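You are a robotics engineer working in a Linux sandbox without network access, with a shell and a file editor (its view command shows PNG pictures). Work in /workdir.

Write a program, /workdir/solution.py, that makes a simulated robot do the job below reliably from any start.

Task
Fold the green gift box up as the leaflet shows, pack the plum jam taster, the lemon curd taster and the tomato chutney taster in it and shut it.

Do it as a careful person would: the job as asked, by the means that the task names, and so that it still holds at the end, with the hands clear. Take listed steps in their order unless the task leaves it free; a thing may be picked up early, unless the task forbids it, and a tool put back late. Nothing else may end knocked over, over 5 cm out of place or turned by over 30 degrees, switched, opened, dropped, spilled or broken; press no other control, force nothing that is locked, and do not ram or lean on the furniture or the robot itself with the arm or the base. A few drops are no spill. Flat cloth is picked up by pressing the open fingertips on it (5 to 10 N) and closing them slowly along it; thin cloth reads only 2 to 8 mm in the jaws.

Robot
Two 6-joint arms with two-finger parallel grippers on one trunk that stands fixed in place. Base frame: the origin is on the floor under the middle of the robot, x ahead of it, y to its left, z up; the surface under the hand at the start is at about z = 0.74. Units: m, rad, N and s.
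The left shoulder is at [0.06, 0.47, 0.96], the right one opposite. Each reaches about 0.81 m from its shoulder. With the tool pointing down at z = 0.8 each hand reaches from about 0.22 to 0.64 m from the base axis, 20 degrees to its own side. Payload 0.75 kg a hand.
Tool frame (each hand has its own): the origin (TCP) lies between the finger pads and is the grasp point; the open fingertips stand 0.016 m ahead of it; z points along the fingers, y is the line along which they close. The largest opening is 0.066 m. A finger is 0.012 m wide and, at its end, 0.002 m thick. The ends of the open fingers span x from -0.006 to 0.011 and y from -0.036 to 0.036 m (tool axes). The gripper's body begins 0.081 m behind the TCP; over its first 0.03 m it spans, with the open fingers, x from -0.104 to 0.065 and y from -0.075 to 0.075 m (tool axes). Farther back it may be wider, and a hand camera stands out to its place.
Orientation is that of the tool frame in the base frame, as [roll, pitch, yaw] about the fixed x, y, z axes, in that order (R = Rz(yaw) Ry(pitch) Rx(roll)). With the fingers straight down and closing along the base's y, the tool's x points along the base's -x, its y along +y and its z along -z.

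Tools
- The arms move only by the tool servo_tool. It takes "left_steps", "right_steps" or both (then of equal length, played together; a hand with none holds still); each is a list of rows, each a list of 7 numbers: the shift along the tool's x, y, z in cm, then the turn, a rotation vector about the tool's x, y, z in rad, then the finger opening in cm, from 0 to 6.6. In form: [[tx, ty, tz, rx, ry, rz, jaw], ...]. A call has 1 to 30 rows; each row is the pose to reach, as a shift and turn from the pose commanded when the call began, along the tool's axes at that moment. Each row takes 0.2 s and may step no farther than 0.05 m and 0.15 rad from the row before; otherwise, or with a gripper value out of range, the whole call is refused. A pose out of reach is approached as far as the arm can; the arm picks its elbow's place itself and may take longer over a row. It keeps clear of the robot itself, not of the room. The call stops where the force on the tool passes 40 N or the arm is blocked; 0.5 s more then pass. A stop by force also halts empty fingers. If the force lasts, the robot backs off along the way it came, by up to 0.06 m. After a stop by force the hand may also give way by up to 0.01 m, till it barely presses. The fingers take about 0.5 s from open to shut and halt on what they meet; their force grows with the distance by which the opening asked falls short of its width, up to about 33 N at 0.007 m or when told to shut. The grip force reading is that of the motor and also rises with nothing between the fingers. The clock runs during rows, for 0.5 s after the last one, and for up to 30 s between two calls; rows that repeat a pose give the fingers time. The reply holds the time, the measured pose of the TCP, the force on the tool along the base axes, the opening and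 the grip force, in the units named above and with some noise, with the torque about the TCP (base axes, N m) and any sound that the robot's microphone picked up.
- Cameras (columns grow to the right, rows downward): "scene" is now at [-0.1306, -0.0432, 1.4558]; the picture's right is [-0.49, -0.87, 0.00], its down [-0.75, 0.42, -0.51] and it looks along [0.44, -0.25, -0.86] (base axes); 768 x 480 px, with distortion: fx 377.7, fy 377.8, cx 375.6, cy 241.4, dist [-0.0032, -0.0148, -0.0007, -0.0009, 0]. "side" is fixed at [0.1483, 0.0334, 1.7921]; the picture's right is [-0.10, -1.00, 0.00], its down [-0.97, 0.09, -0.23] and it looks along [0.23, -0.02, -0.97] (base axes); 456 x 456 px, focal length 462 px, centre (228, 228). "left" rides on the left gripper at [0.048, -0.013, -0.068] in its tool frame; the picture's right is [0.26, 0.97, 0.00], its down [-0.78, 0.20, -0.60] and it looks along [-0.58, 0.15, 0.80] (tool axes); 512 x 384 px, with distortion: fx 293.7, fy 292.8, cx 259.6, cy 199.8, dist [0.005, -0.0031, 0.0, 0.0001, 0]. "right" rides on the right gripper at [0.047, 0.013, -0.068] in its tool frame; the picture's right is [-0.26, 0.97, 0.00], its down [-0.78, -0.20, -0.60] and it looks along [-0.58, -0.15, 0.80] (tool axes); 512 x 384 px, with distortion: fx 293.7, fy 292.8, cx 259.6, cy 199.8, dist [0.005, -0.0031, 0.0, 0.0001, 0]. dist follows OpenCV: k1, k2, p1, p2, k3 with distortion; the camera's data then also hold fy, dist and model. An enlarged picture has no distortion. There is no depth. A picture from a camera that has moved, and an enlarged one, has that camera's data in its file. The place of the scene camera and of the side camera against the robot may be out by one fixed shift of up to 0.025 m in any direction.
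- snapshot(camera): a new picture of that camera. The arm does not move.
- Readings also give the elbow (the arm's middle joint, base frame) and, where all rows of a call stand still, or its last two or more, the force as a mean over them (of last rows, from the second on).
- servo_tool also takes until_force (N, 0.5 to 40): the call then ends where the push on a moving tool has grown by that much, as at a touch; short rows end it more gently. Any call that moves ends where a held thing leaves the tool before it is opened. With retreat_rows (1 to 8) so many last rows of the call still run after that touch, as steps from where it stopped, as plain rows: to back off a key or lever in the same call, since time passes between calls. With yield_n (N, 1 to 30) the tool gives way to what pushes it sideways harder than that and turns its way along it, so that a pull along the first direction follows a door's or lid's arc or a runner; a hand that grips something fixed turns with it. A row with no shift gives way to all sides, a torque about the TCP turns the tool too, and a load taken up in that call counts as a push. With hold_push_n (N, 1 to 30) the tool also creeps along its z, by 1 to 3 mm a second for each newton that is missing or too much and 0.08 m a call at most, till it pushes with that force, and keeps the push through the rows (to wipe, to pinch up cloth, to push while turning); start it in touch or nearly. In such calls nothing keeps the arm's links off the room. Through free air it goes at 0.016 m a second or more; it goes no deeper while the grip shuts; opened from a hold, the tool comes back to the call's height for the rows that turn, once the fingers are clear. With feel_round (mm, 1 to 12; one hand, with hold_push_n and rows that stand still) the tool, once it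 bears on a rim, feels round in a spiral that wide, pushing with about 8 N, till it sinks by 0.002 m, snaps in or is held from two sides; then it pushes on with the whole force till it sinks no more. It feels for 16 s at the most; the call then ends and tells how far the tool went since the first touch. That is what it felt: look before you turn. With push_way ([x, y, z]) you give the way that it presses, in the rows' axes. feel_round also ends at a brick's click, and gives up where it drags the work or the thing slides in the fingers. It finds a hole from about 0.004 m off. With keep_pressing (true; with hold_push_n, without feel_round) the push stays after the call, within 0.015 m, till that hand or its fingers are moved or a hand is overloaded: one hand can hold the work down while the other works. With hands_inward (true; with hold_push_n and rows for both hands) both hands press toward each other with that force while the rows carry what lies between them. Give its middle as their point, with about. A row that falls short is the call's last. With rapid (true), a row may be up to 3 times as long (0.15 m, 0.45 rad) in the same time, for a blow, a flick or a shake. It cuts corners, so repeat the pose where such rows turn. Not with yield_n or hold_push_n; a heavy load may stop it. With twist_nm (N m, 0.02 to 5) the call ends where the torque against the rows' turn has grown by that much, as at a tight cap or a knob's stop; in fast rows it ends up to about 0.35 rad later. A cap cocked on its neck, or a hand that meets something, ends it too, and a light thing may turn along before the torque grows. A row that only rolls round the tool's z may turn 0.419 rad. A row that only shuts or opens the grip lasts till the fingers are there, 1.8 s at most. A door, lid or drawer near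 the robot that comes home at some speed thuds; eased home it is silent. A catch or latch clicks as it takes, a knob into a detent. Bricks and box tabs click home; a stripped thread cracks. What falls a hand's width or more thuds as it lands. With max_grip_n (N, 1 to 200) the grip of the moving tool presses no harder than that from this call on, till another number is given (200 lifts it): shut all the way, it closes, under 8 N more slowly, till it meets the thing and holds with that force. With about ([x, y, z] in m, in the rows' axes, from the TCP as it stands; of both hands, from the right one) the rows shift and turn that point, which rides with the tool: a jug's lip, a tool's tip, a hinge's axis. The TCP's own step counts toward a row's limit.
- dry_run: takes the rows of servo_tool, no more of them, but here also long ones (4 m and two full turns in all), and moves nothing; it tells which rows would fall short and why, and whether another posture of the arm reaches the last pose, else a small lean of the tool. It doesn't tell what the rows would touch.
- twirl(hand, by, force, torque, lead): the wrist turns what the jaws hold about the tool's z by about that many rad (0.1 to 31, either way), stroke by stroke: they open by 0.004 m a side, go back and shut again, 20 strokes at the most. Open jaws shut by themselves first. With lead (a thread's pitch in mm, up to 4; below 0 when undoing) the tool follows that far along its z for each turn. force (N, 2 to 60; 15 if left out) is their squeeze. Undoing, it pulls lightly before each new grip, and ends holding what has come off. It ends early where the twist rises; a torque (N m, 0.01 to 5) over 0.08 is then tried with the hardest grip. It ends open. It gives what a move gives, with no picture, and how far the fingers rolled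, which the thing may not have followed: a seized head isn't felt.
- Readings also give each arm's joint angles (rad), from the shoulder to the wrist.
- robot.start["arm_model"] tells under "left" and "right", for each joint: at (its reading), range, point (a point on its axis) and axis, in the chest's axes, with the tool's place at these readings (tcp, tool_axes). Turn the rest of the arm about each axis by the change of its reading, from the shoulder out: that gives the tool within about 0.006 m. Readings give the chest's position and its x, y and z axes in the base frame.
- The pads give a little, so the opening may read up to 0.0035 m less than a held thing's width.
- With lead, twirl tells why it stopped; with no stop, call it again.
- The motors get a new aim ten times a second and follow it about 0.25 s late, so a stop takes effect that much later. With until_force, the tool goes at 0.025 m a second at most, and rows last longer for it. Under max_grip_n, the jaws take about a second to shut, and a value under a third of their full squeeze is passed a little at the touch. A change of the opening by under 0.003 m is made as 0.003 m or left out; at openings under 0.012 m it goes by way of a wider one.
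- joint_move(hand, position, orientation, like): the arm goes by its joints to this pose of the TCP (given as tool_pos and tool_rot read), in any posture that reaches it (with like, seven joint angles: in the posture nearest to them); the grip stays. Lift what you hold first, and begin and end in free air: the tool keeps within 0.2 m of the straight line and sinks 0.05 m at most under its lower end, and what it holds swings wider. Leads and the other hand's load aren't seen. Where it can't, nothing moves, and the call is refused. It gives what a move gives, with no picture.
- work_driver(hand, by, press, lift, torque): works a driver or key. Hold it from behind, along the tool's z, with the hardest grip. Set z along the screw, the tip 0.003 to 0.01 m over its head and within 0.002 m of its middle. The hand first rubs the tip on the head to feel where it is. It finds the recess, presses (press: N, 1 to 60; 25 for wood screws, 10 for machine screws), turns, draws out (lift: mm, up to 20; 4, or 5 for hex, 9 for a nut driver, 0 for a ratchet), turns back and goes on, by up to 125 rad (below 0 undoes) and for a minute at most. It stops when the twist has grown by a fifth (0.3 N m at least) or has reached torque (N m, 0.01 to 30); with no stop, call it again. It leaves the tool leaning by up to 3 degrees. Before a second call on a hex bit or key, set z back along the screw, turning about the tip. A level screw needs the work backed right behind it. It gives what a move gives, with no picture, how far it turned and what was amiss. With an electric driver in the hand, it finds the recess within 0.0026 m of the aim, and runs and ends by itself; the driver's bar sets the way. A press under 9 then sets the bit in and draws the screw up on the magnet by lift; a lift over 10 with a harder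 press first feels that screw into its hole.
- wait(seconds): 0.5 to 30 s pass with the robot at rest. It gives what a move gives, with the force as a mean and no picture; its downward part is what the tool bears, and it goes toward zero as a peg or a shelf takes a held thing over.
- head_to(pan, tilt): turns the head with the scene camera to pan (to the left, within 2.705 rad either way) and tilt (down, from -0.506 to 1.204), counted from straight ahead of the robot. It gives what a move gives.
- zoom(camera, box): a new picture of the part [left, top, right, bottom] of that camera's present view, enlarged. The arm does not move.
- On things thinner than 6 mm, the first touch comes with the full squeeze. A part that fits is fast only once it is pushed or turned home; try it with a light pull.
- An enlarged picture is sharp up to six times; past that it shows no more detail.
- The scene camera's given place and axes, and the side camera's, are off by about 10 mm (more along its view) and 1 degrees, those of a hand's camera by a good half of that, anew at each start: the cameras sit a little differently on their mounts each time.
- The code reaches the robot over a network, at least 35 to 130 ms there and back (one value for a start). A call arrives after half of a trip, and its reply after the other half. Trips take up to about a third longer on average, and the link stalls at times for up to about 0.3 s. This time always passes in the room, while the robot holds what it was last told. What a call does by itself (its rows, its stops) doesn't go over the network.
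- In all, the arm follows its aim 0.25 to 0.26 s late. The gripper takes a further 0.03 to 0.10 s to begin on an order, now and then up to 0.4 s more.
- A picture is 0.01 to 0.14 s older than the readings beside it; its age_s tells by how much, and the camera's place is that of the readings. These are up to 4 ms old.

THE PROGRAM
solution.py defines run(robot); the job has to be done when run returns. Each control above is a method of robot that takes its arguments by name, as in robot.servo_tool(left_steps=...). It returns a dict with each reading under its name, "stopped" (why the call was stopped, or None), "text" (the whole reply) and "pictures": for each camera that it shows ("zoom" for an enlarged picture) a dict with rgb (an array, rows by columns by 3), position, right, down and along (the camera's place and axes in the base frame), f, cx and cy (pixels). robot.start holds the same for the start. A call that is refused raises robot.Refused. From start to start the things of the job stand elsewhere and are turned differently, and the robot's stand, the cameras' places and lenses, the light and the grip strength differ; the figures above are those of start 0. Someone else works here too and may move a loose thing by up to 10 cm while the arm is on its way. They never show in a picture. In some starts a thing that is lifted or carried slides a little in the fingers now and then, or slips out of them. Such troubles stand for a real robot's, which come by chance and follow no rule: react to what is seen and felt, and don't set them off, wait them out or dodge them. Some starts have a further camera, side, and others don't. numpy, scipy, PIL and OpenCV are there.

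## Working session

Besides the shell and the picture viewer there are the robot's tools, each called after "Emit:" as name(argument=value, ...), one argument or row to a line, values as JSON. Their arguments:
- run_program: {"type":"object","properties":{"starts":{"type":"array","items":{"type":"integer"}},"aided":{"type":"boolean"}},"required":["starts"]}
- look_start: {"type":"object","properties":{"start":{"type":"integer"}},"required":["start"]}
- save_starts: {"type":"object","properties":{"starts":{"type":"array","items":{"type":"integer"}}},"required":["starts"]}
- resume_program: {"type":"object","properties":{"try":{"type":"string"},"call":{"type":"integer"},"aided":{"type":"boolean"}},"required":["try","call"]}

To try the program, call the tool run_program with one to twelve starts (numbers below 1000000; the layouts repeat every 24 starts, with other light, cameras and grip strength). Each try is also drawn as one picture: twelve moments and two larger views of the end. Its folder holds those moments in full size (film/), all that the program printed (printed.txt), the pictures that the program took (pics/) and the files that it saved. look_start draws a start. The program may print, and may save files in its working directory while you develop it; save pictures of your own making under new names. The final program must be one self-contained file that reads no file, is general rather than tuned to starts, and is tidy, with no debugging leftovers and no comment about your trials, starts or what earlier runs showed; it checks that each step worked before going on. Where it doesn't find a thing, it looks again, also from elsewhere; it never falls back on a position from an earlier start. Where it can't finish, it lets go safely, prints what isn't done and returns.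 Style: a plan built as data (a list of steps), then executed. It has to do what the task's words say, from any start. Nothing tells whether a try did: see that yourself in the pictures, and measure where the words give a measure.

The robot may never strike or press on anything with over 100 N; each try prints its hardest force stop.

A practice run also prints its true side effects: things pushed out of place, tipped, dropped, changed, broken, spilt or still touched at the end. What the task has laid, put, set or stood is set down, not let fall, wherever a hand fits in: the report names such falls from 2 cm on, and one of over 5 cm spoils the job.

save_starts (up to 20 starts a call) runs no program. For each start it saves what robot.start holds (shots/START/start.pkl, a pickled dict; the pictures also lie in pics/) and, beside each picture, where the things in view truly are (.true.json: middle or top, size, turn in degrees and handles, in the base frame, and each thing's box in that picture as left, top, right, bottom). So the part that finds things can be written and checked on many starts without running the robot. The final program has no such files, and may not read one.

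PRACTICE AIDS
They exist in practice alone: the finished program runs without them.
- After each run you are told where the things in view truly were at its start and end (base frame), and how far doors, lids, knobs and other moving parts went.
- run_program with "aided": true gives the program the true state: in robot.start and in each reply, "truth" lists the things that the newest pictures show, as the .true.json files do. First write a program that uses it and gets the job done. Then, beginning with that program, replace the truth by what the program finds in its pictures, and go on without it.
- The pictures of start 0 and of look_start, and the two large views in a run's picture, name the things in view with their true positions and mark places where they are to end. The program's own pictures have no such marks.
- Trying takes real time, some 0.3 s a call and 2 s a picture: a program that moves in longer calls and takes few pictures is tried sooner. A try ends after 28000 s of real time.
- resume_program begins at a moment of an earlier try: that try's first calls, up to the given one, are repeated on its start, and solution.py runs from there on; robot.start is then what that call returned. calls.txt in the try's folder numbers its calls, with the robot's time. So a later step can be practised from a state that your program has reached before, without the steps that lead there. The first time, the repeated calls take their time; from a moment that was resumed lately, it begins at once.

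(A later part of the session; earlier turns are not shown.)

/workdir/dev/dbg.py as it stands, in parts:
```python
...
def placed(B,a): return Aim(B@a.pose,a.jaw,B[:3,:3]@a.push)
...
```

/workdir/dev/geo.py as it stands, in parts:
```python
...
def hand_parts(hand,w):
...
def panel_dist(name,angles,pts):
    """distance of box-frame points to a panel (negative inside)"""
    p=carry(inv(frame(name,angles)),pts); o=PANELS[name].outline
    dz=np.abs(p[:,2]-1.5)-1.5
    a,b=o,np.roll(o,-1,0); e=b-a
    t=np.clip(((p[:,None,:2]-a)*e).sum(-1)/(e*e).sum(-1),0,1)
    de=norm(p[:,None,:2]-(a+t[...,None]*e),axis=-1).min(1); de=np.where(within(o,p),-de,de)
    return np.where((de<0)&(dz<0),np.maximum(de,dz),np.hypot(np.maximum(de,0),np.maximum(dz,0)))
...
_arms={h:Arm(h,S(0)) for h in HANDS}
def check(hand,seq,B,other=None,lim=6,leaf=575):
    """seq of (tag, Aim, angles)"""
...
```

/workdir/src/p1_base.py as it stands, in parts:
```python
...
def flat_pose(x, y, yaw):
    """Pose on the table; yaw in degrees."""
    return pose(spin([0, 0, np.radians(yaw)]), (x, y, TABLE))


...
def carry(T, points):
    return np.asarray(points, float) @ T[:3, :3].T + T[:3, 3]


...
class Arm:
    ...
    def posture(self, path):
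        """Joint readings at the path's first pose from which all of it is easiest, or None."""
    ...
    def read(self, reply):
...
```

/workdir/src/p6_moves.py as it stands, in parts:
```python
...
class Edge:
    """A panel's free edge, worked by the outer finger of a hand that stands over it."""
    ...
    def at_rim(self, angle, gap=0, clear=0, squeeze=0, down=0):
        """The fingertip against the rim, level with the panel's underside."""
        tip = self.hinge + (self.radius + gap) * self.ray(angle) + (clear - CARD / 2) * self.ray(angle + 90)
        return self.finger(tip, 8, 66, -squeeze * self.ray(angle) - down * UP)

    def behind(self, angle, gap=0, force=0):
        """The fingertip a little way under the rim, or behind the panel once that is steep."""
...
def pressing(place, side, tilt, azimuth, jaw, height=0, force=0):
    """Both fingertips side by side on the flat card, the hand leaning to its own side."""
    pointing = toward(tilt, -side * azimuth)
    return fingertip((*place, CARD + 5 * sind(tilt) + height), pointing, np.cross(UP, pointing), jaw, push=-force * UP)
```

```bash
cd /workdir && cat src/p2_vision.py src/p3_box.py src/p5_find.py && cat dev/geo.py && cat dev/t18.py && cat dev/off.py
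```

```text
# ---------------------------------------------------------------- pictures

class View:
    """A picture with its camera; given is the camera's pose as the robot tells it."""

    def __init__(self, picture):
        self.rgb = picture["rgb"]
        axes = np.c_[picture["right"], picture["down"], picture["along"]]
        self.given = pose(spin(rotvec(axes)), 1000 * np.array(picture["position"]))
        self.pose = self.given
        self.focal = np.array([picture["f"], picture.get("fy", picture["f"])])
        self.centre = np.array([picture["cx"], picture["cy"]])
        self.dist = picture.get("dist")
        smooth = cv2.GaussianBlur(self.rgb.astype(np.float32), (0, 0), 0.8)
        self.smooth = smooth
        self.green = (smooth[..., 1] - smooth[..., 0]) / (smooth.sum(-1) + 40)
        self.bright = smooth.max(-1)

    def pixels(self, points):
        """Where points, given in the camera's axes, show."""
        xy = points[..., :2] / np.maximum(points[..., 2:], 1.0)
        if self.dist is not None:
            k1, k2, p1, p2, _ = self.dist
            x, y = xy[..., 0], xy[..., 1]
            r2 = np.minimum(x * x + y * y, 2)
            gain = 1 + k1 * r2 + k2 * r2 * r2
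            xy = np.stack([x * gain + 2 * p1 * x * y + p2 * (r2 + 2 * x * x),
                           y * gain + p1 * (r2 + 2 * y * y) + 2 * p2 * x * y], -1)
        return self.centre + self.focal * xy

    def project(self, points):
        return self.pixels(carry(inv(self.pose), points))

    def on_level(self, pixels, z):
        """The points at height z that show at these pixels."""
        xy = (np.asarray(pixels, float) - self.centre) / self.focal
        for _ in range(3):
            xy = xy + (pixels - self.pixels(np.insert(xy, 2, 1, -1))) / self.focal
        rays = np.insert(xy, 2, 1, -1) @ self.pose[:3, :3].T
        return self.pose[:3, 3] + rays * (z - self.pose[2, 3]) / rays[..., 2:]

    def normals(self, points, along, outward):
        """Pixels of edge points (camera axes) and the edges' outward normals in the picture."""
        at = self.pixels(points)
        tangent = self.pixels(points + 0.1 * along) - at
        normal = np.c_[tangent[:, 1], -tangent[:, 0]] / (norm(tangent, axis=1)[:, None] + 1e-9)
        side = np.sum(normal * (self.pixels(points + 0.1 * outward) - at), 1)
        return at, normal * np.where(side < 0, -1, 1)[:, None]


def find_edges(channel, at, normal, reach, rate):
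    """Search along each normal for the step that rate() likes best; gives its pixel and its score."""
    steps = np.arange(-reach - 3, reach + 3.1, 0.5)
    line = at[:, None] + steps[None, :, None] * normal[:, None]
    profile = map_coordinates(channel, [line[..., 1], line[..., 0]], order=1, cval=np.nan)
    inside, outside = profile[:, :-12], profile[:, 12:]
    score = np.nan_to_num(rate(inside, outside, profile[:, 8:-4] - profile[:, 4:-8]))
    score = score * np.exp(-0.5 * (steps[6:-6] / reach) ** 2)
    rows, best = np.arange(len(at)), score.argmax(1)
    window = profile[rows[:, None], best[:, None] + np.arange(13)]
    share = (window - window[:, -1:]) / (window[:, :1] - window[:, -1:] + 1e-9)
    shift = np.nan_to_num(steps[best] - 0.25 + 0.5 * np.clip(share, 0, 1).sum(1))
    return at + shift[:, None] * normal, score[rows, best]


def card_to_wood(inside, outside, step):
    return -step / 0.02 * ((inside > 0.03) & (outside < -0.045))


def finger_to_light(inside, outside, step):
    return step / (inside + outside + 10) / 0.08 * ((inside < 60) & (outside > 1.5 * inside + 15))


def finger_edges(width):
    """Points on the fingertips' outline as a hand's camera sees it, with directions along and outward."""
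    points, along, outward = [], [], []
    for side in (1, -1):
        outer = np.array([8.15, side * (width / 2 + 2.15), 16])
        inner = np.array([8.15, side * width / 2, 16])
        back = np.array([-1.6, side * width / 2, 16])
        for a, b, out, n in ((outer, outer + 34 * np.array([0.21, side * 0.42, -1]), (1, 0, 0.3), 14),
                             (inner, back, (0, -side, 0.3), 8),
                             (back, back + 34 * np.array([-0.35, side * 0.09, -1]), (-1, -side, 0), 14)):
            for t in np.linspace(0.12, 0.88, n):
                points.append(a + t * (b - a))
                along.append(unit(b - a))
                outward.append(out)
    return np.array(points), np.array(along), np.array(outward, float)


def fit_mount(views):
    """The true pose of a hand's camera in its tool frame, from the outline of its own fingers."""
    nominal = inv(inv(views[0].read_pose) @ views[0].given)
    models = [finger_edges(view.width) for view in views]
    prior, x = np.array([3.5, 3.5, 7, 0.007, 0.007, 0.007]), np.zeros(6)
    for reach in (45, 30, 20, 10, 6, 4, 3):
        M, seen = twist(x) @ nominal, []
        for view, (points, along, outward) in zip(views, models):
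            at, normal = view.normals(carry(M, points), along @ M[:3, :3].T, outward @ M[:3, :3].T)
            found, score = find_edges(view.bright, at, normal, reach, finger_to_light)
            seen.append((view, points[score > 1], found[score > 1], normal[score > 1]))

        def residual(x):
            M = twist(x) @ nominal
            return np.concatenate([np.sum((v.pixels(carry(M, p)) - f) * n, 1) for v, p, f, n in seen])

        x, _ = solve_robust(residual, x, prior, max(0.7, reach / 4), 2)
    if np.sum(np.abs(residual(x)) < 0.7) < 30 * len(views):
        raise Failed("the fingers do not show clearly in the hand's camera")
    return inv(twist(x) @ nominal)


# ---------------------------------------------------------------- the box

CARD = 3.0
LEFT, RIGHT = 1, -1


class Panel:
    """A piece of the blank, in the flat blank's frame: u toward the lid, v to the left, z up."""

    def __init__(self, parent, point, axis, outline):
        self.parent, self.axis = parent, np.array(axis, float)
        self.point = np.array([*point, CARD / 2])
        outline = np.array(outline, float)
        after = np.roll(outline, -1, 0)
        area = np.sum(outline[:, 0] * after[:, 1] - outline[:, 1] * after[:, 0])
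        self.outline = outline if area > 0 else outline[::-1]


def both_sides(half):
    return half + [(u, -v) for u, v in half[::-1]]


def make_panels():
    panels = {
        "floor": Panel(None, (0, 0), (0, 0, 0), both_sides([(-56.5, 93.2), (56.5, 93.2)])),
        "front": Panel("floor", (-56.5, 0), (0, 1, 0), both_sides(
            [(-110.7, 2.5), (-113.5, 7.2), (-120.5, 10), (-120.5, 90), (-56.5, 90)])),
        "back": Panel("floor", (56.5, 0), (0, -1, 0), both_sides([(56.5, 90), (121.6, 90)])),
        "lid": Panel("back", (121.6, 0), (0, -1, 0), both_sides([(121.6, 82.2), (230.7, 82.2)])),
        "flap": Panel("lid", (230.7, 0), (0, -1, 0), both_sides(
            [(230.7, 77), (267.7, 77), (276, 75.3), (283.3, 70.6), (288, 63.4), (289.7, 55)])),
    }
    for side, name in ((LEFT, "left "), (RIGHT, "right ")):
        def add(key, parent, v, outline):
            panels[name + key] = Panel(parent, (0, side * v), (side, 0, 0), [(a, side * b) for a, b in outline])

        add("front ear", "front", 90, [(-118.5, 90), (-116.5, 117), (-102, 141.5), (-63.5, 141.5), (-60, 138), (-60, 90)])
        add("back ear", "back", 90, [(119.5, 90), (117.5, 117), (103, 141.5), (63.5, 141.5), (60, 138), (60, 90)])
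        add("outer", "floor", 93.2, [(-57.5, 93.2), (-57.5, 158.3), (57.5, 158.3), (57.5, 93.2)])
        add("top", name + "outer", 158.3, [(-53.5, 158.3), (-53.5, 165.1), (53.5, 165.1), (53.5, 158.3)])
        add("inner", name + "top", 165.1, [(-53.5, 165.1), (-51.3, 226.7), (51.3, 226.7), (53.5, 165.1)])
        add("wing", "lid", 82.2, [(124, 82.2), (125, 90), (129, 100), (136, 110), (146, 120), (159, 130),
                                  (170, 137.5), (204.5, 137.5), (224.5, 82.2)])
    return panels


PANELS = make_panels()


def frame(name, angles):
    """Where a panel has gone from its place in the flat blank, with the creases at these angles."""
    panel = PANELS[name]
    if panel.parent is None:
        return np.eye(4)
    return frame(panel.parent, angles) @ hinged(panel.point, panel.axis, angles.get(name, 0.0))


def within(outline, points):
    """Which points lie in a polygon."""
    a, b = outline, np.roll(outline, -1, 0)
    u, v = points[:, :1], points[:, 1:2]
    crossed = ((a[:, 1] > v) != (b[:, 1] > v)) & (
        u < a[:, 0] + (v - a[:, 1]) * (b[:, 0] - a[:, 0]) / (b[:, 1] - a[:, 1] + 1e-12))
    return crossed.sum(1) % 2 == 1


def rim_points(panel, step=4.0):
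    """Points round a panel with the rim's direction and outward normal."""
    points, along = [], []
    for a, b in zip(panel.outline, np.roll(panel.outline, -1, 0)):
        count = int(round(norm(b - a) / step))
        for t in (np.arange(count) + 0.5) / max(count, 1):
            points.append([*(a + t * (b - a)), CARD])
            along.append([*unit(b - a), 0])
    along = np.array(along)
    return np.array(points), along, np.cross(along, (0, 0, 1))


def blank_rim():
    """The part of the flat blank's rim that has bare table beside it."""
    points, along, outward = (np.vstack(part) for part in zip(*map(rim_points, PANELS.values())))
    covered = np.any([within(panel.outline, points + d * outward) for panel in PANELS.values() for d in (1, 4, 8)], 0)
    tabs = (np.abs(points[:, 1]) > 226) & (np.abs(np.abs(points[:, 0]) - 29) < 14)
    keep = ~covered & ~tabs
    return points[keep], along[keep], outward[keep]


BLANK_RIM = blank_rim()


def fit_blank(view, T, reaches=(40, 30, 20, 12, 8, 5, 3, 3)):
    """Refine T, the flat blank's pose in the camera's axes; also gives the rim points that were found."""
    points, along, outward = BLANK_RIM
    depth = norm(T[:3, 3])
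    x, prior = np.zeros(6), np.array([15, 15, 15, 0.04, 0.04, 0.04])
    for reach in reaches:
        M = twist(x) @ T
        in_camera = carry(M, points)
        at, normal = view.normals(in_camera, along @ M[:3, :3].T, outward @ M[:3, :3].T)
        found, score = find_edges(view.green, at, normal, reach, card_to_wood)
        good = (score > 1) & (in_camera[:, 2] > 0.1 * depth)
        seen = points[good], found[good], normal[good]

        def residual(x):
            return np.sum((view.pixels(carry(twist(x) @ T, seen[0])) - seen[1]) * seen[2], 1)

        x, _ = solve_robust(residual, x, prior, max(0.7, reach / 3))
    close = np.abs(residual(x)) < 1.2
    return twist(x) @ T, tuple(part[close] for part in seen)


def calibrate(arms, views, guess):
    """Fit the arms' joint errors and the blank's place to the hands' pictures of the flat blank."""
    spread = np.r_[[0.015] * 6, 1e-6, 0.0007, 0.002, 0.006, 0.006, 0.01]
    prior = np.r_[8, 8, 1.0, 0.02, np.tile(spread, len(arms))]
    for arm in arms:
        for view in views[arm.name]:
            view.load = arm.weight(view.q)

    def unpack(x):
        return guess @ twist([x[0], x[1], x[2], 0, 0, x[3]]), x[4:].reshape(-1, 2, 6)

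    def residual(x):
        blank, errors = unpack(x)
        parts = []
        for arm, (offset, droop) in zip(arms, errors):
            for view in views[arm.name]:
                camera = arm.chain(view.q + offset + droop * view.load)[0] @ arm.mount
                points, found, normal = view.rim
                parts.append(np.sum((view.pixels(carry(inv(camera) @ blank, points)) - found) * normal, 1) / 6)
        return np.concatenate(parts)

    x = np.zeros(len(prior))
    for scale in (3, 1, 0.5):
        x, _ = solve_robust(residual, x, prior, scale)
    blank, errors = unpack(x)
    for arm, (offset, droop) in zip(arms, errors):
        arm.offset, arm.droop = offset, droop
    return blank, 6 * np.median(np.abs(residual(x)))


# ---------------------------------------------------------------- finding things

class Chart:
    """The level z as a view shows it, seen from straight above."""

    def __init__(self, view, z, low, high, step):
        self.low, self.step = np.array(low, float), step
        x, y = np.meshgrid(np.arange(low[0], high[0], step), np.arange(low[1], high[1], step))
        self.points = np.stack([x, y, np.full_like(x, z)], -1)
        self.pixels = view.project(self.points).astype(np.float32)

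    def sample(self, image):
        return cv2.remap(image.astype(np.float32), self.pixels[..., 0], self.pixels[..., 1], cv2.INTER_LINEAR)


def find_blank(view):
    """Rough pose of the flat blank, or None."""
    chart = Chart(view, TABLE + CARD, (-200, -650), (1000, 850), 5.0)
    lit = view.bright > 50
    evidence = chart.sample(1.0 * (lit & (view.green > 0.03)) - (lit & (view.green < -0.045)))
    half, best = 64, (0, None)
    for yaw in np.arange(-180, 180, 3.0):
        shape = np.zeros((2 * half + 1, 2 * half + 1), np.uint8)
        for panel in PANELS.values():
            corners = panel.outline @ flat_pose(0, 0, yaw)[:2, :2].T / chart.step + half
            cv2.fillPoly(shape, [np.int32(16 * corners)], 1, shift=4)
        pattern = 2.0 * shape - cv2.dilate(shape, np.ones((9, 9), np.uint8))
        _, score, _, corner = cv2.minMaxLoc(cv2.matchTemplate(evidence, pattern.astype(np.float32), cv2.TM_CCORR))
        if score / shape.sum() > best[0]:
            best = score / shape.sum(), flat_pose(*(chart.low + chart.step * (np.array(corner) + half)), yaw)
    return best[1] if best[0] > 0.5 else None
exec(open('/workdir/dev/off.py').read())
from scipy.spatial import cKDTree
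def boxpts(x0,x1,y0,y1,z0,z1,step=6):
    g=[np.linspace(a,b,max(2,int(abs(b-a)/step)+1)) for a,b in((x0,x1),(y0,y1),(z0,z1))]
    return np.stack(np.meshgrid(*g),-1).reshape(-1,3)
def hand_parts(hand,w):
    P={}
    for sg,n in((1,'f+'),(-1,'f-')):
        L=[]
        for dd in np.r_[np.arange(0,30,1.5),np.arange(30,62,3.)]:
            xs=np.linspace(-1.6-0.35*dd,8.15+0.21*dd,5+int(dd/6)); ys=np.linspace(w/2+0.09*dd,w/2+2.15+0.42*dd,2+int(dd/8))
            L+=[(x,sg*y,16-dd) for x in xs for y in ys]
        L=np.array(L); P[n]=L[L[:,2]<10]; P['t'+n[1]]=L[L[:,2]>=10]
        P['b'+n[1]]=boxpts(-24,24,sg*(w/2+5),sg*(w/2+27),-44,-72,4)
    P['rail']=boxpts(-12,12,-75,75,-72,-85,4)
    P['body']=boxpts(-35,35,-40,40,-81,-200,6)
    P['d405']=np.r_[boxpts(-104,-62,-21,21,-81,-115,4),boxpts(-70,-30,-15,15,-95,-120,5)]
    s=-1 if hand=='left' else 1
    P['cube']=np.r_[boxpts(40,65,s*13-10,s*13+10,-68,-92,4),boxpts(20,50,s*13-4,s*13+4,-80,-95,5)]
    return P
def panel_dist(name,angles,pts):
    """distance of box-frame points to a panel (negative inside)"""
    p=carry(inv(frame(name,angles)),pts); o=PANELS[name].outline
    dz=np.abs(p[:,2]-1.5)-1.5
    a,b=o,np.roll(o,-1,0); e=b-a
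    t=np.clip(((p[:,None,:2]-a)*e).sum(-1)/(e*e).sum(-1),0,1)
    de=norm(p[:,None,:2]-(a+t[...,None]*e),axis=-1).min(1); de=np.where(within(o,p),-de,de)
    return np.where((de<0)&(dz<0),np.maximum(de,dz),np.hypot(np.maximum(de,0),np.maximum(dz,0)))
def ab(n): return ''.join(w[0] for w in n.split()) if ' ' in n else n
def clash(hand,T,w,angles,B,lim=6,leaf=575,other=None):
    """T in base frame"""
    out=[]
    for part,P in hand_parts(hand,w).items():
        W=carry(T,P); L=carry(inv(B),W); D={}
        for n in PANELS: D[ab(n)]=panel_dist(n,angles,L).min()
        D['table']=W[:,2].min()-TABLE
        D['slab']=np.maximum(W[:,0]-177,W[:,2]-833).min()
        D['leaf']=(leaf+0.25*(W[:,2]-TABLE)-W[:,0]).min()
        if other is not None: D['hand']=other.query(W)[0].min()-8
        hit=[f'{k}{v:.0f}' for k,v in D.items() if v<(lim if part[0]!='t' else 0.5)]
        if hit: out.append(part+':'+','.join(hit))
    return ' '.join(out)
def cloud(hand,T,w): return cKDTree(np.vstack([carry(T,P) for P in hand_parts(hand,w).values()]))
_arms={h:Arm(h,S(0)) for h in HANDS}
def check(hand,seq,B,other=None,lim=6,leaf=575):
    """seq of (tag, Aim, angles)"""
    arm=_arms[hand]; q=None; w=66; prev=None
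    for tag,aim,ang in seq:
        w=aim.jaw if aim.jaw is not None else w
        if q is None: q=arm.posture([a.pose for _,a,_ in seq[[x[0] for x in seq].index(tag):]])
        else:
            for t in np.linspace(0.1,1,10):
                q=arm.reach(blend(prev,aim.pose,t),q) if q is not None else None
        prev=aim.pose
        print(f'{tag:>8}',np.round(tip_of(inv(B)@aim.pose)).astype(int),'q',None if q is None else ' '.join(f'{a:.1f}' for a in q),clash(hand,aim.pose,w,ang,B,lim,leaf,other))
def draw(items,angles,B,eye=(-330,330,330),size=420,at=(0,20,60)):
    """items: (hand,T,w); returns image"""
    eye=np.array(eye,float); z=unit(np.array(at)-eye); x=unit(np.cross(z,(0,0,1.))); y=np.cross(z,x); R=np.array([x,y,z]); sc=size/420
    img=np.full((size,size,3),235,np.uint8); zb=np.full((size,size),1e9)
    def splat(P,col):
        c=(P-at)@R.T; px=np.round(c[:,:2]*sc+size/2).astype(int); o=np.argsort(-c[:,2]); px,dz=px[o],c[o,2]
        for dx in(0,1):
          for dy in(0,1):
            X,Y=px[:,0]+dx,px[:,1]+dy; g=(X>=0)&(X<size)&(Y>=0)&(Y<size); X,Y,D=X[g],Y[g],dz[g]; g=D<zb[Y,X]
            zb[Y[g],X[g]]=D[g]; img[Y[g],X[g]]=col
    for n,p in PANELS.items():
        lo,hi=p.outline.min(0),p.outline.max(0); g=boxpts(lo[0],hi[0],lo[1],hi[1],1.5,1.5,1.2); g=g[within(p.outline,g)]
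        F=frame(n,angles); k=0.5+0.5*abs(F[:3,2]@unit([0.3,0.5,0.8])); splat(carry(F,g),np.array([90,200,110])*k)
        splat(carry(F,rim_points(p,1)[0]),(0,60,0))
    for hand,T,w in items:
        for part,P in hand_parts(hand,w).items(): splat(carry(inv(B)@T,P),{'t':(255,0,0),'f':(60,60,60),'b':(110,110,110),'r':(0,0,200),'d':(200,120,0),'c':(160,0,160)}[part[0]])
    return img
def yields(aim,angles,name,parts=('f-','b-','t-'),hand='left',rng=np.arange(-60,30,2.)):
    P=hand_parts(hand,aim.jaw); L=carry(aim.pose,np.vstack([P[k] for k in parts]))
    for a in rng:
        if panel_dist(name,{**angles,name:a},L).min()<0: return a
def qs(h,aims,B):
    arm=_arms[h]; out=[]
    q=arm.posture([B@a.pose for a in aims])
    if q is None: q=arm.inverse(B@aims[0].pose,[0.8,1.0,1.3,1.7,0.8,-2.0])
    if q is None: return None
    prev=B@aims[0].pose
    for a in aims:
        for t in np.linspace(.1,1,10):
            q=arm.inverse(blend(prev,B@a.pose,t),q)
            if q is None: return None
            out.append(q)
        prev=B@a.pose
    out=np.array(out); return f'q1<{out[:,1].max():.2f} '+' '.join(f'{out[:,j].min():.1f}..{out[:,j].max():.1f}' for j in(3,4,5))
exec(open('/workdir/dev/geo.py').read())
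B=flat_pose(342,214,0)
F=[(0,-58,0,-33,60),(0,-7,0,-33,60),(10,-7,4,-35,20),(25,-7,12,-31,5),(45,-7,17,-15,5),(60,-7,17,0,5),(72,-7,17,8,6),(76,20,17,6,8),(85,20,17,4,8),(131,20,17,6,0)]
check('left',[(str(s[0]),placed(B,fork(*s)),{'back':s[0],'left back ear':-s[3]}) for s in F],B,None,lim=4,leaf=700)
import pickle,json,sys
exec(''.join(open(f'/workdir/src/{f}').read() for f in sorted(__import__('os').listdir('/workdir/src')) if f[0]=='p' and f[1] in '12345678'))
exec(open('/workdir/dev/dbg.py').read())
S=lambda k: pickle.load(open(f'/workdir/shots/{k}/start.pkl','rb'))
def TR(k):
    o={}
    for c in('scene','side','left','right'):
        try:
            for t in json.load(open(f'/workdir/shots/{k}/pics/000_{c}.true.json'))['things']: o[t['name']]=t
        except FileNotFoundError: pass
    return o
```

```bash
cd /workdir && ls runs | tail -8 && ls runs/046_start0 runs/046_start0/pics && cat dev/t16.py && nproc && for i in 22 23 24 25 26 27; do echo "--- e$i"; cat dev/e$i.py; done
```

```text
039_start0
040_start0
041_start0
042_start0
043_start0
044_start0
045_start0
046_start0
runs/046_start0:
calls.txt
ck120.pkl
ck123.pkl
ck99.pkl
film
film.png
pics
printed.txt
solution.py

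runs/046_start0/pics:
148_zoom.json
148_zoom.png
exec(open('/workdir/dev/geo.py').read())
def qs2(h,aims,B):
    arm=_arms[h]; res=[]; seen=[]
    for seed3 in(0,1.5,-1.5):
      for s4 in (0.8,-0.8):
        for s5 in(0,2,-2):
            wrist=carry(B@aims[0].pose,(0,0,-200))-arm.points[0]
            seed=np.array([arm.zero[0],0.4,1.0,seed3,s4,s5]); now=arm.chain(seed)[2][4]-arm.points[0]
            seed[0]+=np.arctan2(wrist[1],wrist[0])-np.arctan2(now[1],now[0])
            q=arm.inverse(B@aims[0].pose,seed)
            if q is None: continue
            q=(q+np.pi)%(2*np.pi)-np.pi
            if q[2]<0.05 or any(np.abs(q-s).max()<0.01 for s in seen): continue
            seen.append(q); out=[]; prev=B@aims[0].pose
            for a in aims:
                for t in np.linspace(.1,1,10):
                    q=arm.inverse(blend(prev,B@a.pose,t),q) if q is not None else None
                    out.append(q)
                prev=B@a.pose
            if q is None: continue
            out=np.array(out); m=min((out-arm.limits[:,0]).min(),(arm.limits[:,1]-out).min())
            res.append((min(m,0.1)-0.001*np.abs(out[:,3]).max(),f'm{m:.2f} q1<{out[:,1].max():.2f} '+' '.join(f'{out[:,j].min():.1f}..{out[:,j].max():.1f}' for j in(3,4,5))))
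    return max(res)[1] if res else None
if __name__=='__main__':
  EB=lambda a:[(a,70,-22,28),(a,20,-22,28),(a+4,14,-6,12),(a+8,14,24,12),(a+10,2,28,14),(a+12,-19,26,10),(a+14,-19,11.5,1.5),(a+14,-19,44,6)]
  EF=[(76,70,-30,36),(76,25,-30,36),(78,25,-6,12),(80,22,22,8),(82,4,30,7),(85,-19,28,4),(85,-19,11.5,1.5),(85,-19,44,6)]
  I=lambda l:[on_side_wall(*s[:4],l,*s[4:]) for s in[(0,20,14,42,0,20),(0,20,14,42,0),(35,28,14,45,10),(75,45,16,45,55),(90,62,18,45),(90,80,20,35),(90,100,20,30)]]
  II=lambda l:[on_side_wall(*s[:4],l,*s[4:]) for s in[(52,55,16,40,40),(75,60,16,40,60),(90,65,18,40),(90,80,20,35),(90,100,20,25),(90,125,20,12),(90,150,20,4),(90,180,18,0)]]
  M=lambda L:[mirrored(a,-1) for a in L]
  for x,y,yaw in((375,230,-15),(335,230,0),(335,230,-15),(335,230,-25),(310,230,-15)):
    B=flat_pose(x,y,yaw); print(x,y,yaw)
    print('  Rback',qs2('right',M([at_ear('back',*s) for s in EB(46)]),B),'| Rfront',qs2('right',M([at_ear('front',*s) for s in EF]),B))
    print('  Ri0',qs2('right',M(I(0)),B),'| Ri15',qs2('right',M(I(15)),B))
  for x,y,yaw in((335,180,0),(335,140,0),(335,140,-15),(335,110,0)):
    B=flat_pose(x,y,yaw); print(x,y,yaw)
    print('  Rii',qs2('right',M(II(33)),B),'| Lii',qs2('left',II(33),B),'| Li',qs2('left',I(0),B))
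    print('  Lback',qs2('left',[at_ear('back',*s) for s in EB(46)+[(88,-19,11.5,1.5)]],B),'| Lfront',qs2('left',[at_ear('front',*s) for s in EF],B))
2
--- e22
def run(robot):
    d,robot=load('031_start0',103,robot)
    K=('fw','lfe','rfe')
    L=arc(d,(-55.5,35),(-1,0),tilt=8,roll=-1)
    sh=lambda t: d.show(t,'l',-d.rig.arms["left"].width/2,K)
    R=64;F=3
    d.rig.travel('left',L(R+5,0,h=130).pose)
    d.go(left=[L(R+5,0,h=8)],settle=True); d.look((-60,0,0),160)
    d.go(left=L(R+5,0,h=0.5),pace=3); sh('land')
    d.go(left=[L(R,0,h=0.8),L(R,0,0,2,h=0.5),L(R,0,F,2,h=0.5)],pace=2,ease=0.004); sh('seat')
    d.go(left=[L(R,al,F) for al in (6,12,20)],pace=5,ease=0.005); sh('up')
    d.go(left=[L(R,al,F) for al in (30,40)],pace=5,ease=0.005); sh('up')
    d.go(left=[L(R,38),L(R+8,25),L(R+10,10),L(R+9,0,h=4)],pace=8); sh('off'); true_box(d); save(d,robot,'hooked')
    Q=pusher(d,(-56.5,60),(-1,0),64,roll=-1)
    P=lambda a: Q(a,tilt=np.interp(a,(70,150),(15,20)),jaw=np.interp(a,(70,150),(66,40)))
    for rng in((12,20,30,45,60),(75,90),(105,120),(135,),(150,),(165,),(175,),(160,140,120,105,90,75,60)):
        d.go(left=[P(a) for a in rng],pace=8); sh(str(rng[-1]))
    d.go(left=L(64,60,dz=90)); sh('end'); save(d,robot,'front'); d.look((0,0,30),240)
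--- e23
def run(robot):
    d,robot=load('031_start0',97,robot)
    pin(d,(30,-62),P=24,tilt=40,jaw=22,az=80); save(d,robot,'pinned')
    K=('fw','lfe','rfe')
    L=arc(d,(-56.5,-40),(-1,0),tilt=8,roll=-1)
    sh=lambda t: d.show(t,'l',-d.rig.arms["left"].width/2,K)
    R=64;F=5
    d.rig.travel('left',L(R+5,0,h=130).pose)
    d.go(left=[L(R+5,0,h=8)],settle=True); d.look((-60,0,0),160)
    d.go(left=L(R+5,0,h=0.3),pace=3); sh('land')
    d.go(left=[L(R,0,h=0.6),L(R,0,0,2,h=0.3),L(R,0,F,2,h=0.3)],pace=2,ease=0.004); sh('seat')
    d.go(left=[L(R,al,F) for al in (6,12,20)],pace=5,ease=0.005); sh('up')
    d.go(left=[L(R,al,F) for al in (30,40,50)],pace=5,ease=0.005); sh('up')
    d.go(left=[L(R,48),L(R+8,25),L(R+10,10),L(R+9,0,h=8)],pace=8); sh('off'); save(d,robot,'hooked')
    Q=pusher(d,(-56.5,62),(-1,0),64,roll=-1)
    P=lambda a,out=0: Q(a,tilt=np.interp(a,(70,150),(15,20)),jaw=np.interp(a,(70,150),(66,40)),out=out)
    for rng in((12,20,30,45,60),(75,90),(105,120),(135,),(150,),(165,),(175,),(160,140,120,105,90,75,60)):
        d.go(left=([P(12,10)] if rng[0]==12 else [])+[P(a) for a in rng],pace=8); sh(str(rng[-1]))
    d.go(left=L(64,60,dz=90)); sh('end'); save(d,robot,'front'); d.look((0,0,30),240)
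--- e24
def run(robot):
    d,robot=load('034_start0',114,robot)
    K=('fw','lfe','rfe')
    sh=lambda t: d.show(t,'l',-d.rig.arms["left"].width/2,K)
    Q=pusher(d,(-55,40),(-1,0),64,roll=-1,s=8)
    P=lambda a,out=0,f=0: Q(a,tilt=np.interp(a,(70,150),(15,20)),jaw=np.interp(a,(70,150),(66,40)),out=out,f=f)
    d.go(left=[P(12,10)]+[P(a) for a in (12,20,30,45,60,75,90,105,120,130)],pace=8); sh('130')
    T=d.rig.arms['right'].goal
    d.go(right=[Aim(T),Aim(pose(p=(0,0,10))@T),Aim(pose(p=(10,-60,100))@T)],pace=15); sh('unpinned'); save(d,robot,'130')
    for a in(135,140,145,150,155,160,165,170,175):
        d.go(left=P(a),pace=8); sh(str(a))
        if d.rig.arms['left'].force[2]>24: break
    d.look((-20,0,20),170)
    d.go(left=[P(a) for a in (140,120,105,90,75,60)],pace=8); sh('back')
    lift(d,'left'); sh('end'); save(d,robot,'front'); d.look((0,0,30),240)
--- e25
def run(robot):
    d,robot=load('034_start0',114,robot)
    K=('fw','lfe','rfe')
    sh=lambda t: d.show(t,'l',-d.rig.arms["left"].width/2,K)
    Q=pusher(d,(-55,40),(-1,0),64,roll=-1,s=8)
    P=lambda a,out=0,f=0: Q(a,tilt=np.interp(a,(70,150),(15,20)),jaw=np.interp(a,(70,150),(66,40)),out=out,f=f)
    def cyc(lo,top,dwell,lo2):
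        d.go(left=[P(a) for a in np.linspace(lo,top,8)],pace=8); sh(f'top{top}')
        if dwell: d.rig.note(robot.wait(seconds=dwell)); sh(f'dwell{dwell}')
        d.go(left=[P(a) for a in np.linspace(top,lo2,6)],pace=8); sh('rel')
    d.go(left=[P(12,10),P(12)],pace=8)
    cyc(12,70,0,20); cyc(20,100,0,35); cyc(35,100,0,35); cyc(35,100,25,35); cyc(35,128,0,50); cyc(50,128,25,50)
    d.rig.note(robot.wait(seconds=25)); sh('later')
--- e26
def run(robot):
    d,robot=load('034_start0',114,robot)
    K=('fw',)
    sh=lambda t: print(t,truth_angles(d.rig.reply,K),d.rig.reply['time'],end=' | ')
    Q=pusher(d,(-55,40),(-1,0),64,roll=-1,s=8)
    P=lambda a,out=0,f=0: Q(a,tilt=np.interp(a,(70,150),(15,20)),jaw=np.interp(a,(70,150),(66,40)),out=out,f=f)
    def cyc(lo,top,dwell,lo2):
        d.go(left=[P(a) for a in np.linspace(lo,top,8)],pace=8); sh(f'top{top}')
        while dwell>0: d.rig.note(robot.wait(seconds=min(dwell,30))); dwell-=30
        sh(f'dwell')
        d.go(left=[P(a) for a in np.linspace(top,lo2,6)],pace=8); sh('rel'); print()
    d.go(left=[P(12,10),P(12)],pace=8)
    cyc(12,110,0,35); cyc(35,110,3,35); cyc(35,110,6,35); cyc(35,110,12,35); cyc(35,110,30,35); cyc(35,110,60,40); cyc(40,110,120,40); cyc(40,110,240,40)
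    cyc(40,128,120,55)
--- e27
def run(robot):
    d,robot=load('025_start0',50,robot)
    K=('bw','l','llw','lbe')
    sh=lambda t: d.show(t,'l',d.rig.arms['left'].width/2,K)
    d.show('pin','r')
    E=Edge((85,90),V,51.5,1)
    hook(d,'left',E,33,sh=sh)
    play(d,'left',[E.at_rim(30),E.at_rim(20,8),E.at_rim(10,14)],pace=8); sh('off')
    play(d,'left',[drawn_back(fork(0,-66,0,-32),0,12),drawn_back(fork(0,-64,0,-32),0,2)],settle=True); sh('beside')
    play(d,'left',[fork(0,-55,0,-32),fork(0,-4,0,-32)],pace=6); sh('in')
    for s in [(12,0,0,-30,66,3),(25,8,3,-24,66,3),(45,15,8,-12,66,3),(60,18,12,0,66,3),(75,18,15,10,40,3),(85,18,15,14,10,3)]:
        play(d,'left',[fork(*s)],pace=6); sh(str(s[0]))
    d.look((60,40,50),150)
    dwell(d,4)
    play(d,'left',[fork(75,18,15,10,40),fork(60,18,12,0),fork(35,15,8,-12),fork(35,-75,8,-12)],pace=10); sh('off')
    save(d,robot,'stage1')
```

View /workdir/runs/046_start0/film.png

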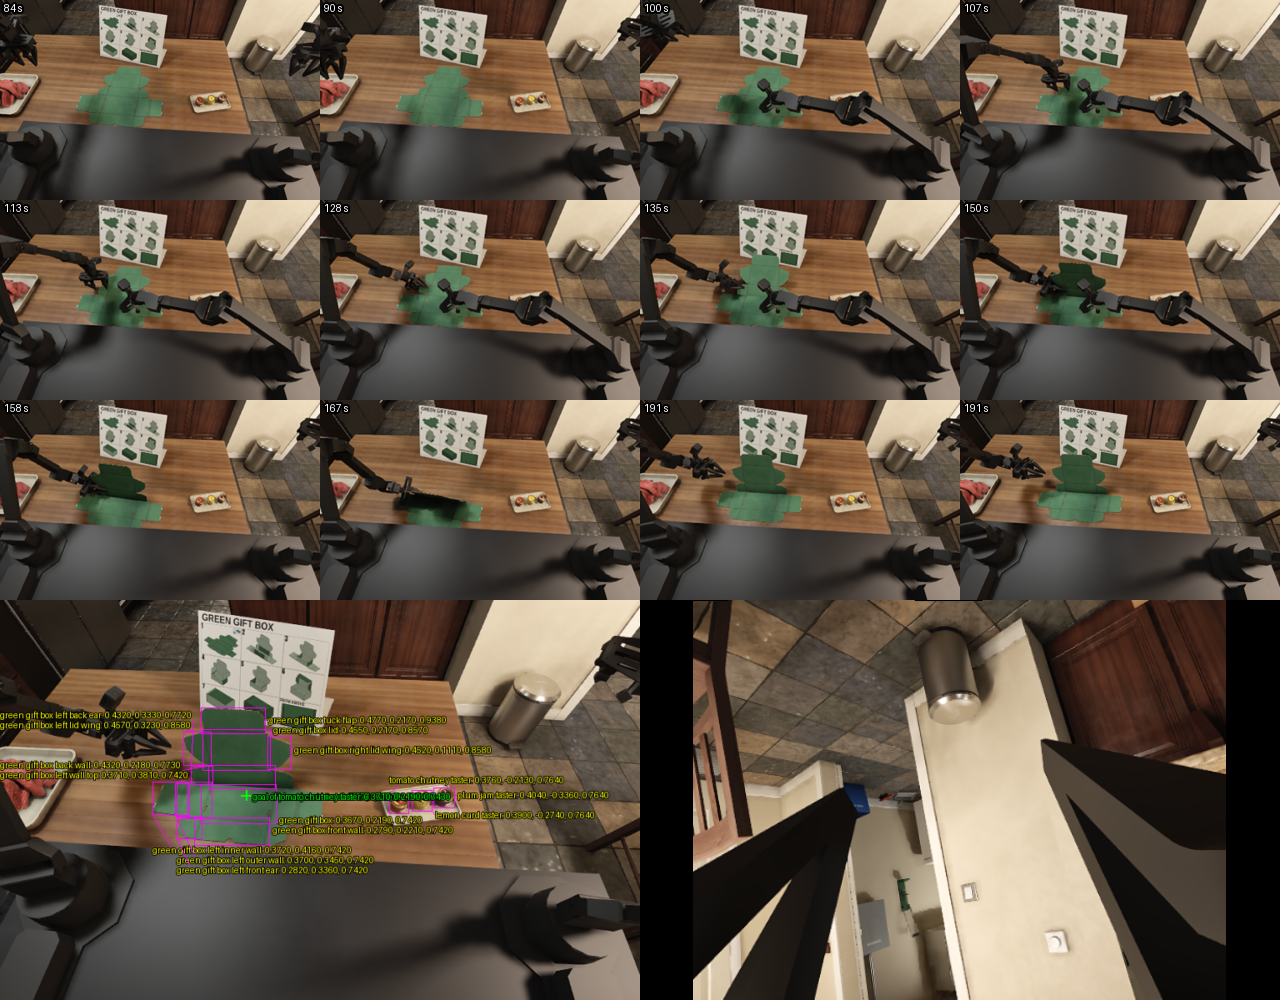

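View /workdir/start0/pics/000_scene.png

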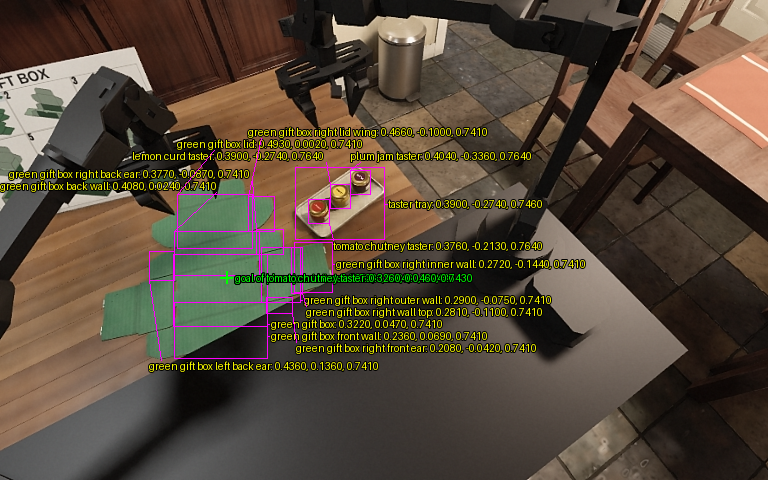

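```bash
cd /workdir && cat > dev/t19.py <<'E'
exec(open('/workdir/dev/geo.py').read())
B=flat_pose(370,222,0)
E=Edge((-56.5,-40),-U,64,-1)
def Ls(v1,v2):
    E=Edge((-56.5,v1),-U,64,-1); Q=Edge((-55,v2),-U,64,-1)
    return [(E.at_rim(a),a) for a in(0,25,50)]+[(Q.behind(a),a) for a in(20,60,90,110,131)]
L=Ls(-40,40)
check('left',[(str(a),placed(B,m),{'back':76,'front':a}) for m,a in L],B)
cl=cKDTree(np.vstack([carry(B@m.pose,np.vstack(list(hand_parts('left',m.jaw).values()))[::3]) for m,a in L]))
res=[]
for u in(0,8,16,24,32):
 for v in(-45,-60,-75):
  for tilt in(20,28,36,44):
   for az in(45,55,65,75):
    for jaw in (16,):
     A=pressing((u,v),-1,tilt,az,jaw); P=carry(A.pose,np.vstack([p for k,p in hand_parts('right',jaw).items() if k[0]!='t'])[::3])
     P0=P[P[:,2]<200]
     db=min(panel_dist(n,{'back':78},P0).min() for n in('back','lid','right wing','right back ear'))
     df=min(panel_dist(n,{'front':a},P0[P0[:,2]<90]).min() for n in('front','right front ear') for a in(80,90,100,115,133))
     dh=cl.query(carry(B,P))[0].min()
     res.append((min(db,df,dh-6),u,v,tilt,az,jaw,db,df,dh))
res.sort(reverse=True)
for r in res[:20]: print(np.array(r), _arms['right'].posture([B@pressing(r[1:3],-1,*r[3:6]).pose]))
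E
time python3 dev/t19.py
```

```text
       0 [-88 -40   5] q 1.0 0.4 2.1 -0.2 0.5 -0.4 f-:front5 t-:front0,table-0
      25 [-82 -40  32] q 1.0 0.4 2.1 -0.2 0.6 -0.4 f-:front5 t-:front-0
      50 [-66 -40  54] q 0.9 0.3 2.0 -0.2 0.7 -0.5 t-:front0
      20 [-81  40  23] q 0.9 0.2 2.4 -0.6 0.4 -0.2 f-:front-1
      60 [-54  40  57] q 0.8 0.2 2.3 -0.4 0.5 -0.4 f-:front-1 t-:front-1
      90 [-28  40  66] q 0.8 0.2 2.3 -0.4 0.5 -0.5 f-:front1 t-:front-2
     110 [-12  40  63] q 0.7 0.2 2.2 -0.4 0.5 -0.5 f-:front4 t-:front-1
     131 [ 2 40 52] q 0.7 0.3 2.2 -0.5 0.5 -0.4 f-:front6 t-:front-1
[  0.3  32.  -75.   44.   75.   16.    9.4   0.3  20.4] [ 1.   1.1  0.9  0.5  0.4 -0.7]
[ -0.1  32.  -60.   44.   75.   16.    8.5  -0.1  16.2] [ 1.   1.2  0.8  0.5  0.5 -0.6]
[ -0.2  32.  -75.   36.   75.   16.    7.4  -0.2  19.7] [ 1.   1.2  0.7  0.3  0.7 -0.5]
[ -0.9  24.  -75.   28.   75.   16.   -0.7  -0.9  11.9] None
[ -1.   24.  -60.   44.   75.   16.    9.9  -1.    8.7] [ 1.   1.2  0.8  0.5  0.4 -0.6]
[ -1.   24.  -75.   44.   75.   16.   17.   -1.   12.9] [ 1.   1.1  1.   0.6  0.4 -0.7]
[ -1.1  24.  -75.   36.   75.   16.    9.1  -1.1  12.4] [ 1.   1.2  0.7  0.3  0.6 -0.5]
[ -1.1  32.  -75.   28.   75.   16.   -1.1   3.6  15. ] None
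[ -1.2  24.  -75.   44.   65.   16.   21.7  -1.2   6. ] [ 1.1  1.1  1.   0.2  0.3 -0.2]
[ -1.2  32.  -45.   44.   75.   16.    0.2  -1.2   7.3] None
[ -1.3  16.  -75.   28.   75.   16.    0.4  -1.3   5.6] None
[ -1.3  24.  -60.   36.   75.   16.   -0.4  -1.3   8.4] None
[ -1.3  32.  -75.   36.   65.   16.   11.5  -1.3  12.3] [ 1.   1.2  0.7  0.1  0.6 -0.1]
[ -1.3  16.  -75.   44.   75.   16.   22.9  -1.3   6. ] [ 1.   1.1  1.   0.6  0.4 -0.7]
[ -1.4  32.  -60.   36.   75.   16.   -1.4  -1.1  11.7] None
[ -1.5  24.  -75.   36.   65.   16.   18.6  -1.5   4.7] [ 1.1  1.1  0.8  0.1  0.6 -0.1]
[ -1.5  16.  -75.   36.   75.   16.   10.8  -1.5   5.1] [ 1.   1.1  0.8  0.3  0.6 -0.5]
[ -1.5  32.  -60.   44.   65.   16.   13.8  -1.5   6.2] [ 1.1  1.2  0.8  0.1  0.4 -0.2]
[ -1.5  32.  -75.   44.   65.   16.   13.8  -1.5  11.9] [ 1.   1.1  1.   0.2  0.3 -0.2]
[ -1.6  24.  -45.   44.   75.   16.   -0.6  -1.2   4.4] None
real	0m9.439s
user	0m9.281s
sys	0m0.143s
```

```bash
cd /workdir && sed -i 's/for u in(0,8,16,24,32)/for u in(0,12,24,32)/; s/for v in(-45,-60,-75)/for v in(-60,-72,-82)/; s/for tilt in(20,28,36,44)/for tilt in(36,44,50,56)/; s/for az in(45,55,65,75)/for az in(75,82,90,97)/; s/res\[:20\]/res[:30]/' dev/t19.py && python3 dev/t19.py | tail -30
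```

```text
[  4.1  32.  -82.   36.   82.   16.    4.1   7.3  19.2] [ 1.   1.2  0.7  0.4  0.7 -0.7]
[  3.6  32.  -82.   44.   82.   16.    3.6   7.1  23. ] [ 1.   1.1  0.9  0.7  0.5 -1. ]
[  3.3  32.  -82.   50.   82.   16.    3.3   7.2  30.5] [ 1.   1.1  1.   1.1  0.4 -1.3]
[  3.3  32.  -60.   44.   82.   16.    3.3   3.9  16.2] None
[  3.3  32.  -72.   44.   82.   16.    3.3   4.7  19.2] [ 1.   1.2  0.8  0.6  0.5 -0.9]
[  3.1  24.  -72.   44.   90.   16.    3.1   3.6  12.9] [ 1.   1.2  0.8  0.7  0.7 -1.1]
[  3.1  24.  -82.   44.   90.   16.    3.1   6.3  17.2] [ 0.9  1.1  0.9  0.8  0.6 -1.1]
[  2.6  32.  -82.   56.   82.   16.    2.6   7.3  39. ] [ 0.9  1.1  1.1 -1.7 -0.4  1.4]
[  2.5  32.  -72.   50.   82.   16.    2.5   4.8  23.7] [ 1.   1.1  0.9  1.   0.4 -1.3]
[  2.1  24.  -82.   36.   90.   16.    2.5   6.2   8.1] None
[  1.9  24.  -82.   56.   90.   16.    1.9   7.   41.4] [ 0.9  1.1  1.   1.4  0.5 -1.7]
[  1.9  24.  -60.   50.   90.   16.    1.9   2.8  14.1] None
[  1.9  24.  -72.   50.   90.   16.    1.9   3.7  21.3] [ 0.9  1.2  0.9  1.   0.6 -1.4]
[  1.9  24.  -82.   50.   90.   16.    1.9   6.9  29.7] [ 0.9  1.1  1.   1.1  0.6 -1.4]
[  1.6  12.  -82.   50.   97.   16.    6.8   1.6  29.7] [ 0.9  1.2  0.9  1.   0.7 -1.5]
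[  1.5  32.  -60.   50.   82.   16.    2.5   1.5  18.8] [ 1.   1.2  0.9  0.9  0.4 -1.1]
[  1.5  32.  -72.   56.   82.   16.    1.5   1.9  33.5] [ 1.   1.1  1.  -1.7 -0.4  1.5]
[  1.5  32.  -82.   36.   75.   16.    7.8   1.5  21.8] [ 1.   1.2  0.8  0.3  0.6 -0.5]
[  1.1  24.  -82.   36.   82.   16.    8.6   1.1  11.5] [ 1.   1.2  0.8  0.4  0.7 -0.7]
[  0.9  12.  -82.   56.   97.   16.    5.3   0.9  42.7] [ 0.9  1.2  1.   1.3  0.7 -1.7]
[  0.8  32.  -82.   56.   75.   16.    9.9   0.8  34.2] [ 1.   1.1  1.2 -1.5 -0.3  1.3]
[  0.7  24.  -82.   56.   82.   16.   10.5   0.7  33.7] [ 1.   1.1  1.1 -1.6 -0.4  1.3]
[  0.7  32.  -82.   44.   75.   16.    9.4   0.7  22.7] [ 1.   1.1  1.   0.6  0.4 -0.8]
[  0.7  32.  -82.   50.   75.   16.   10.1   0.7  27.8] [ 1.   1.1  1.1  1.   0.3 -1.2]
[  0.6  24.  -60.   56.   90.   16.    0.6   1.4  23.8] [ 0.9  1.2  0.9  1.2  0.5 -1.6]
[  0.6  24.  -72.   56.   90.   16.    0.6   3.8  34.6] [ 0.9  1.2  1.   1.3  0.5 -1.7]
[  0.6  12.  -82.   44.   97.   16.    8.3   0.6  14.7] [ 0.9  1.2  0.8  0.8  0.7 -1.3]
[  0.3  24.  -82.   44.   82.   16.   11.2   0.3  16.2] [ 1.   1.1  1.   0.7  0.5 -1. ]
[  0.3  32.  -72.   44.   75.   16.    9.4   0.3  19. ] [ 1.   1.1  0.9  0.5  0.4 -0.7]
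[  0.3  24.  -82.   50.   82.   16.   11.1   0.3  26.4] [ 1.   1.1  1.1  1.1  0.4 -1.4]
```

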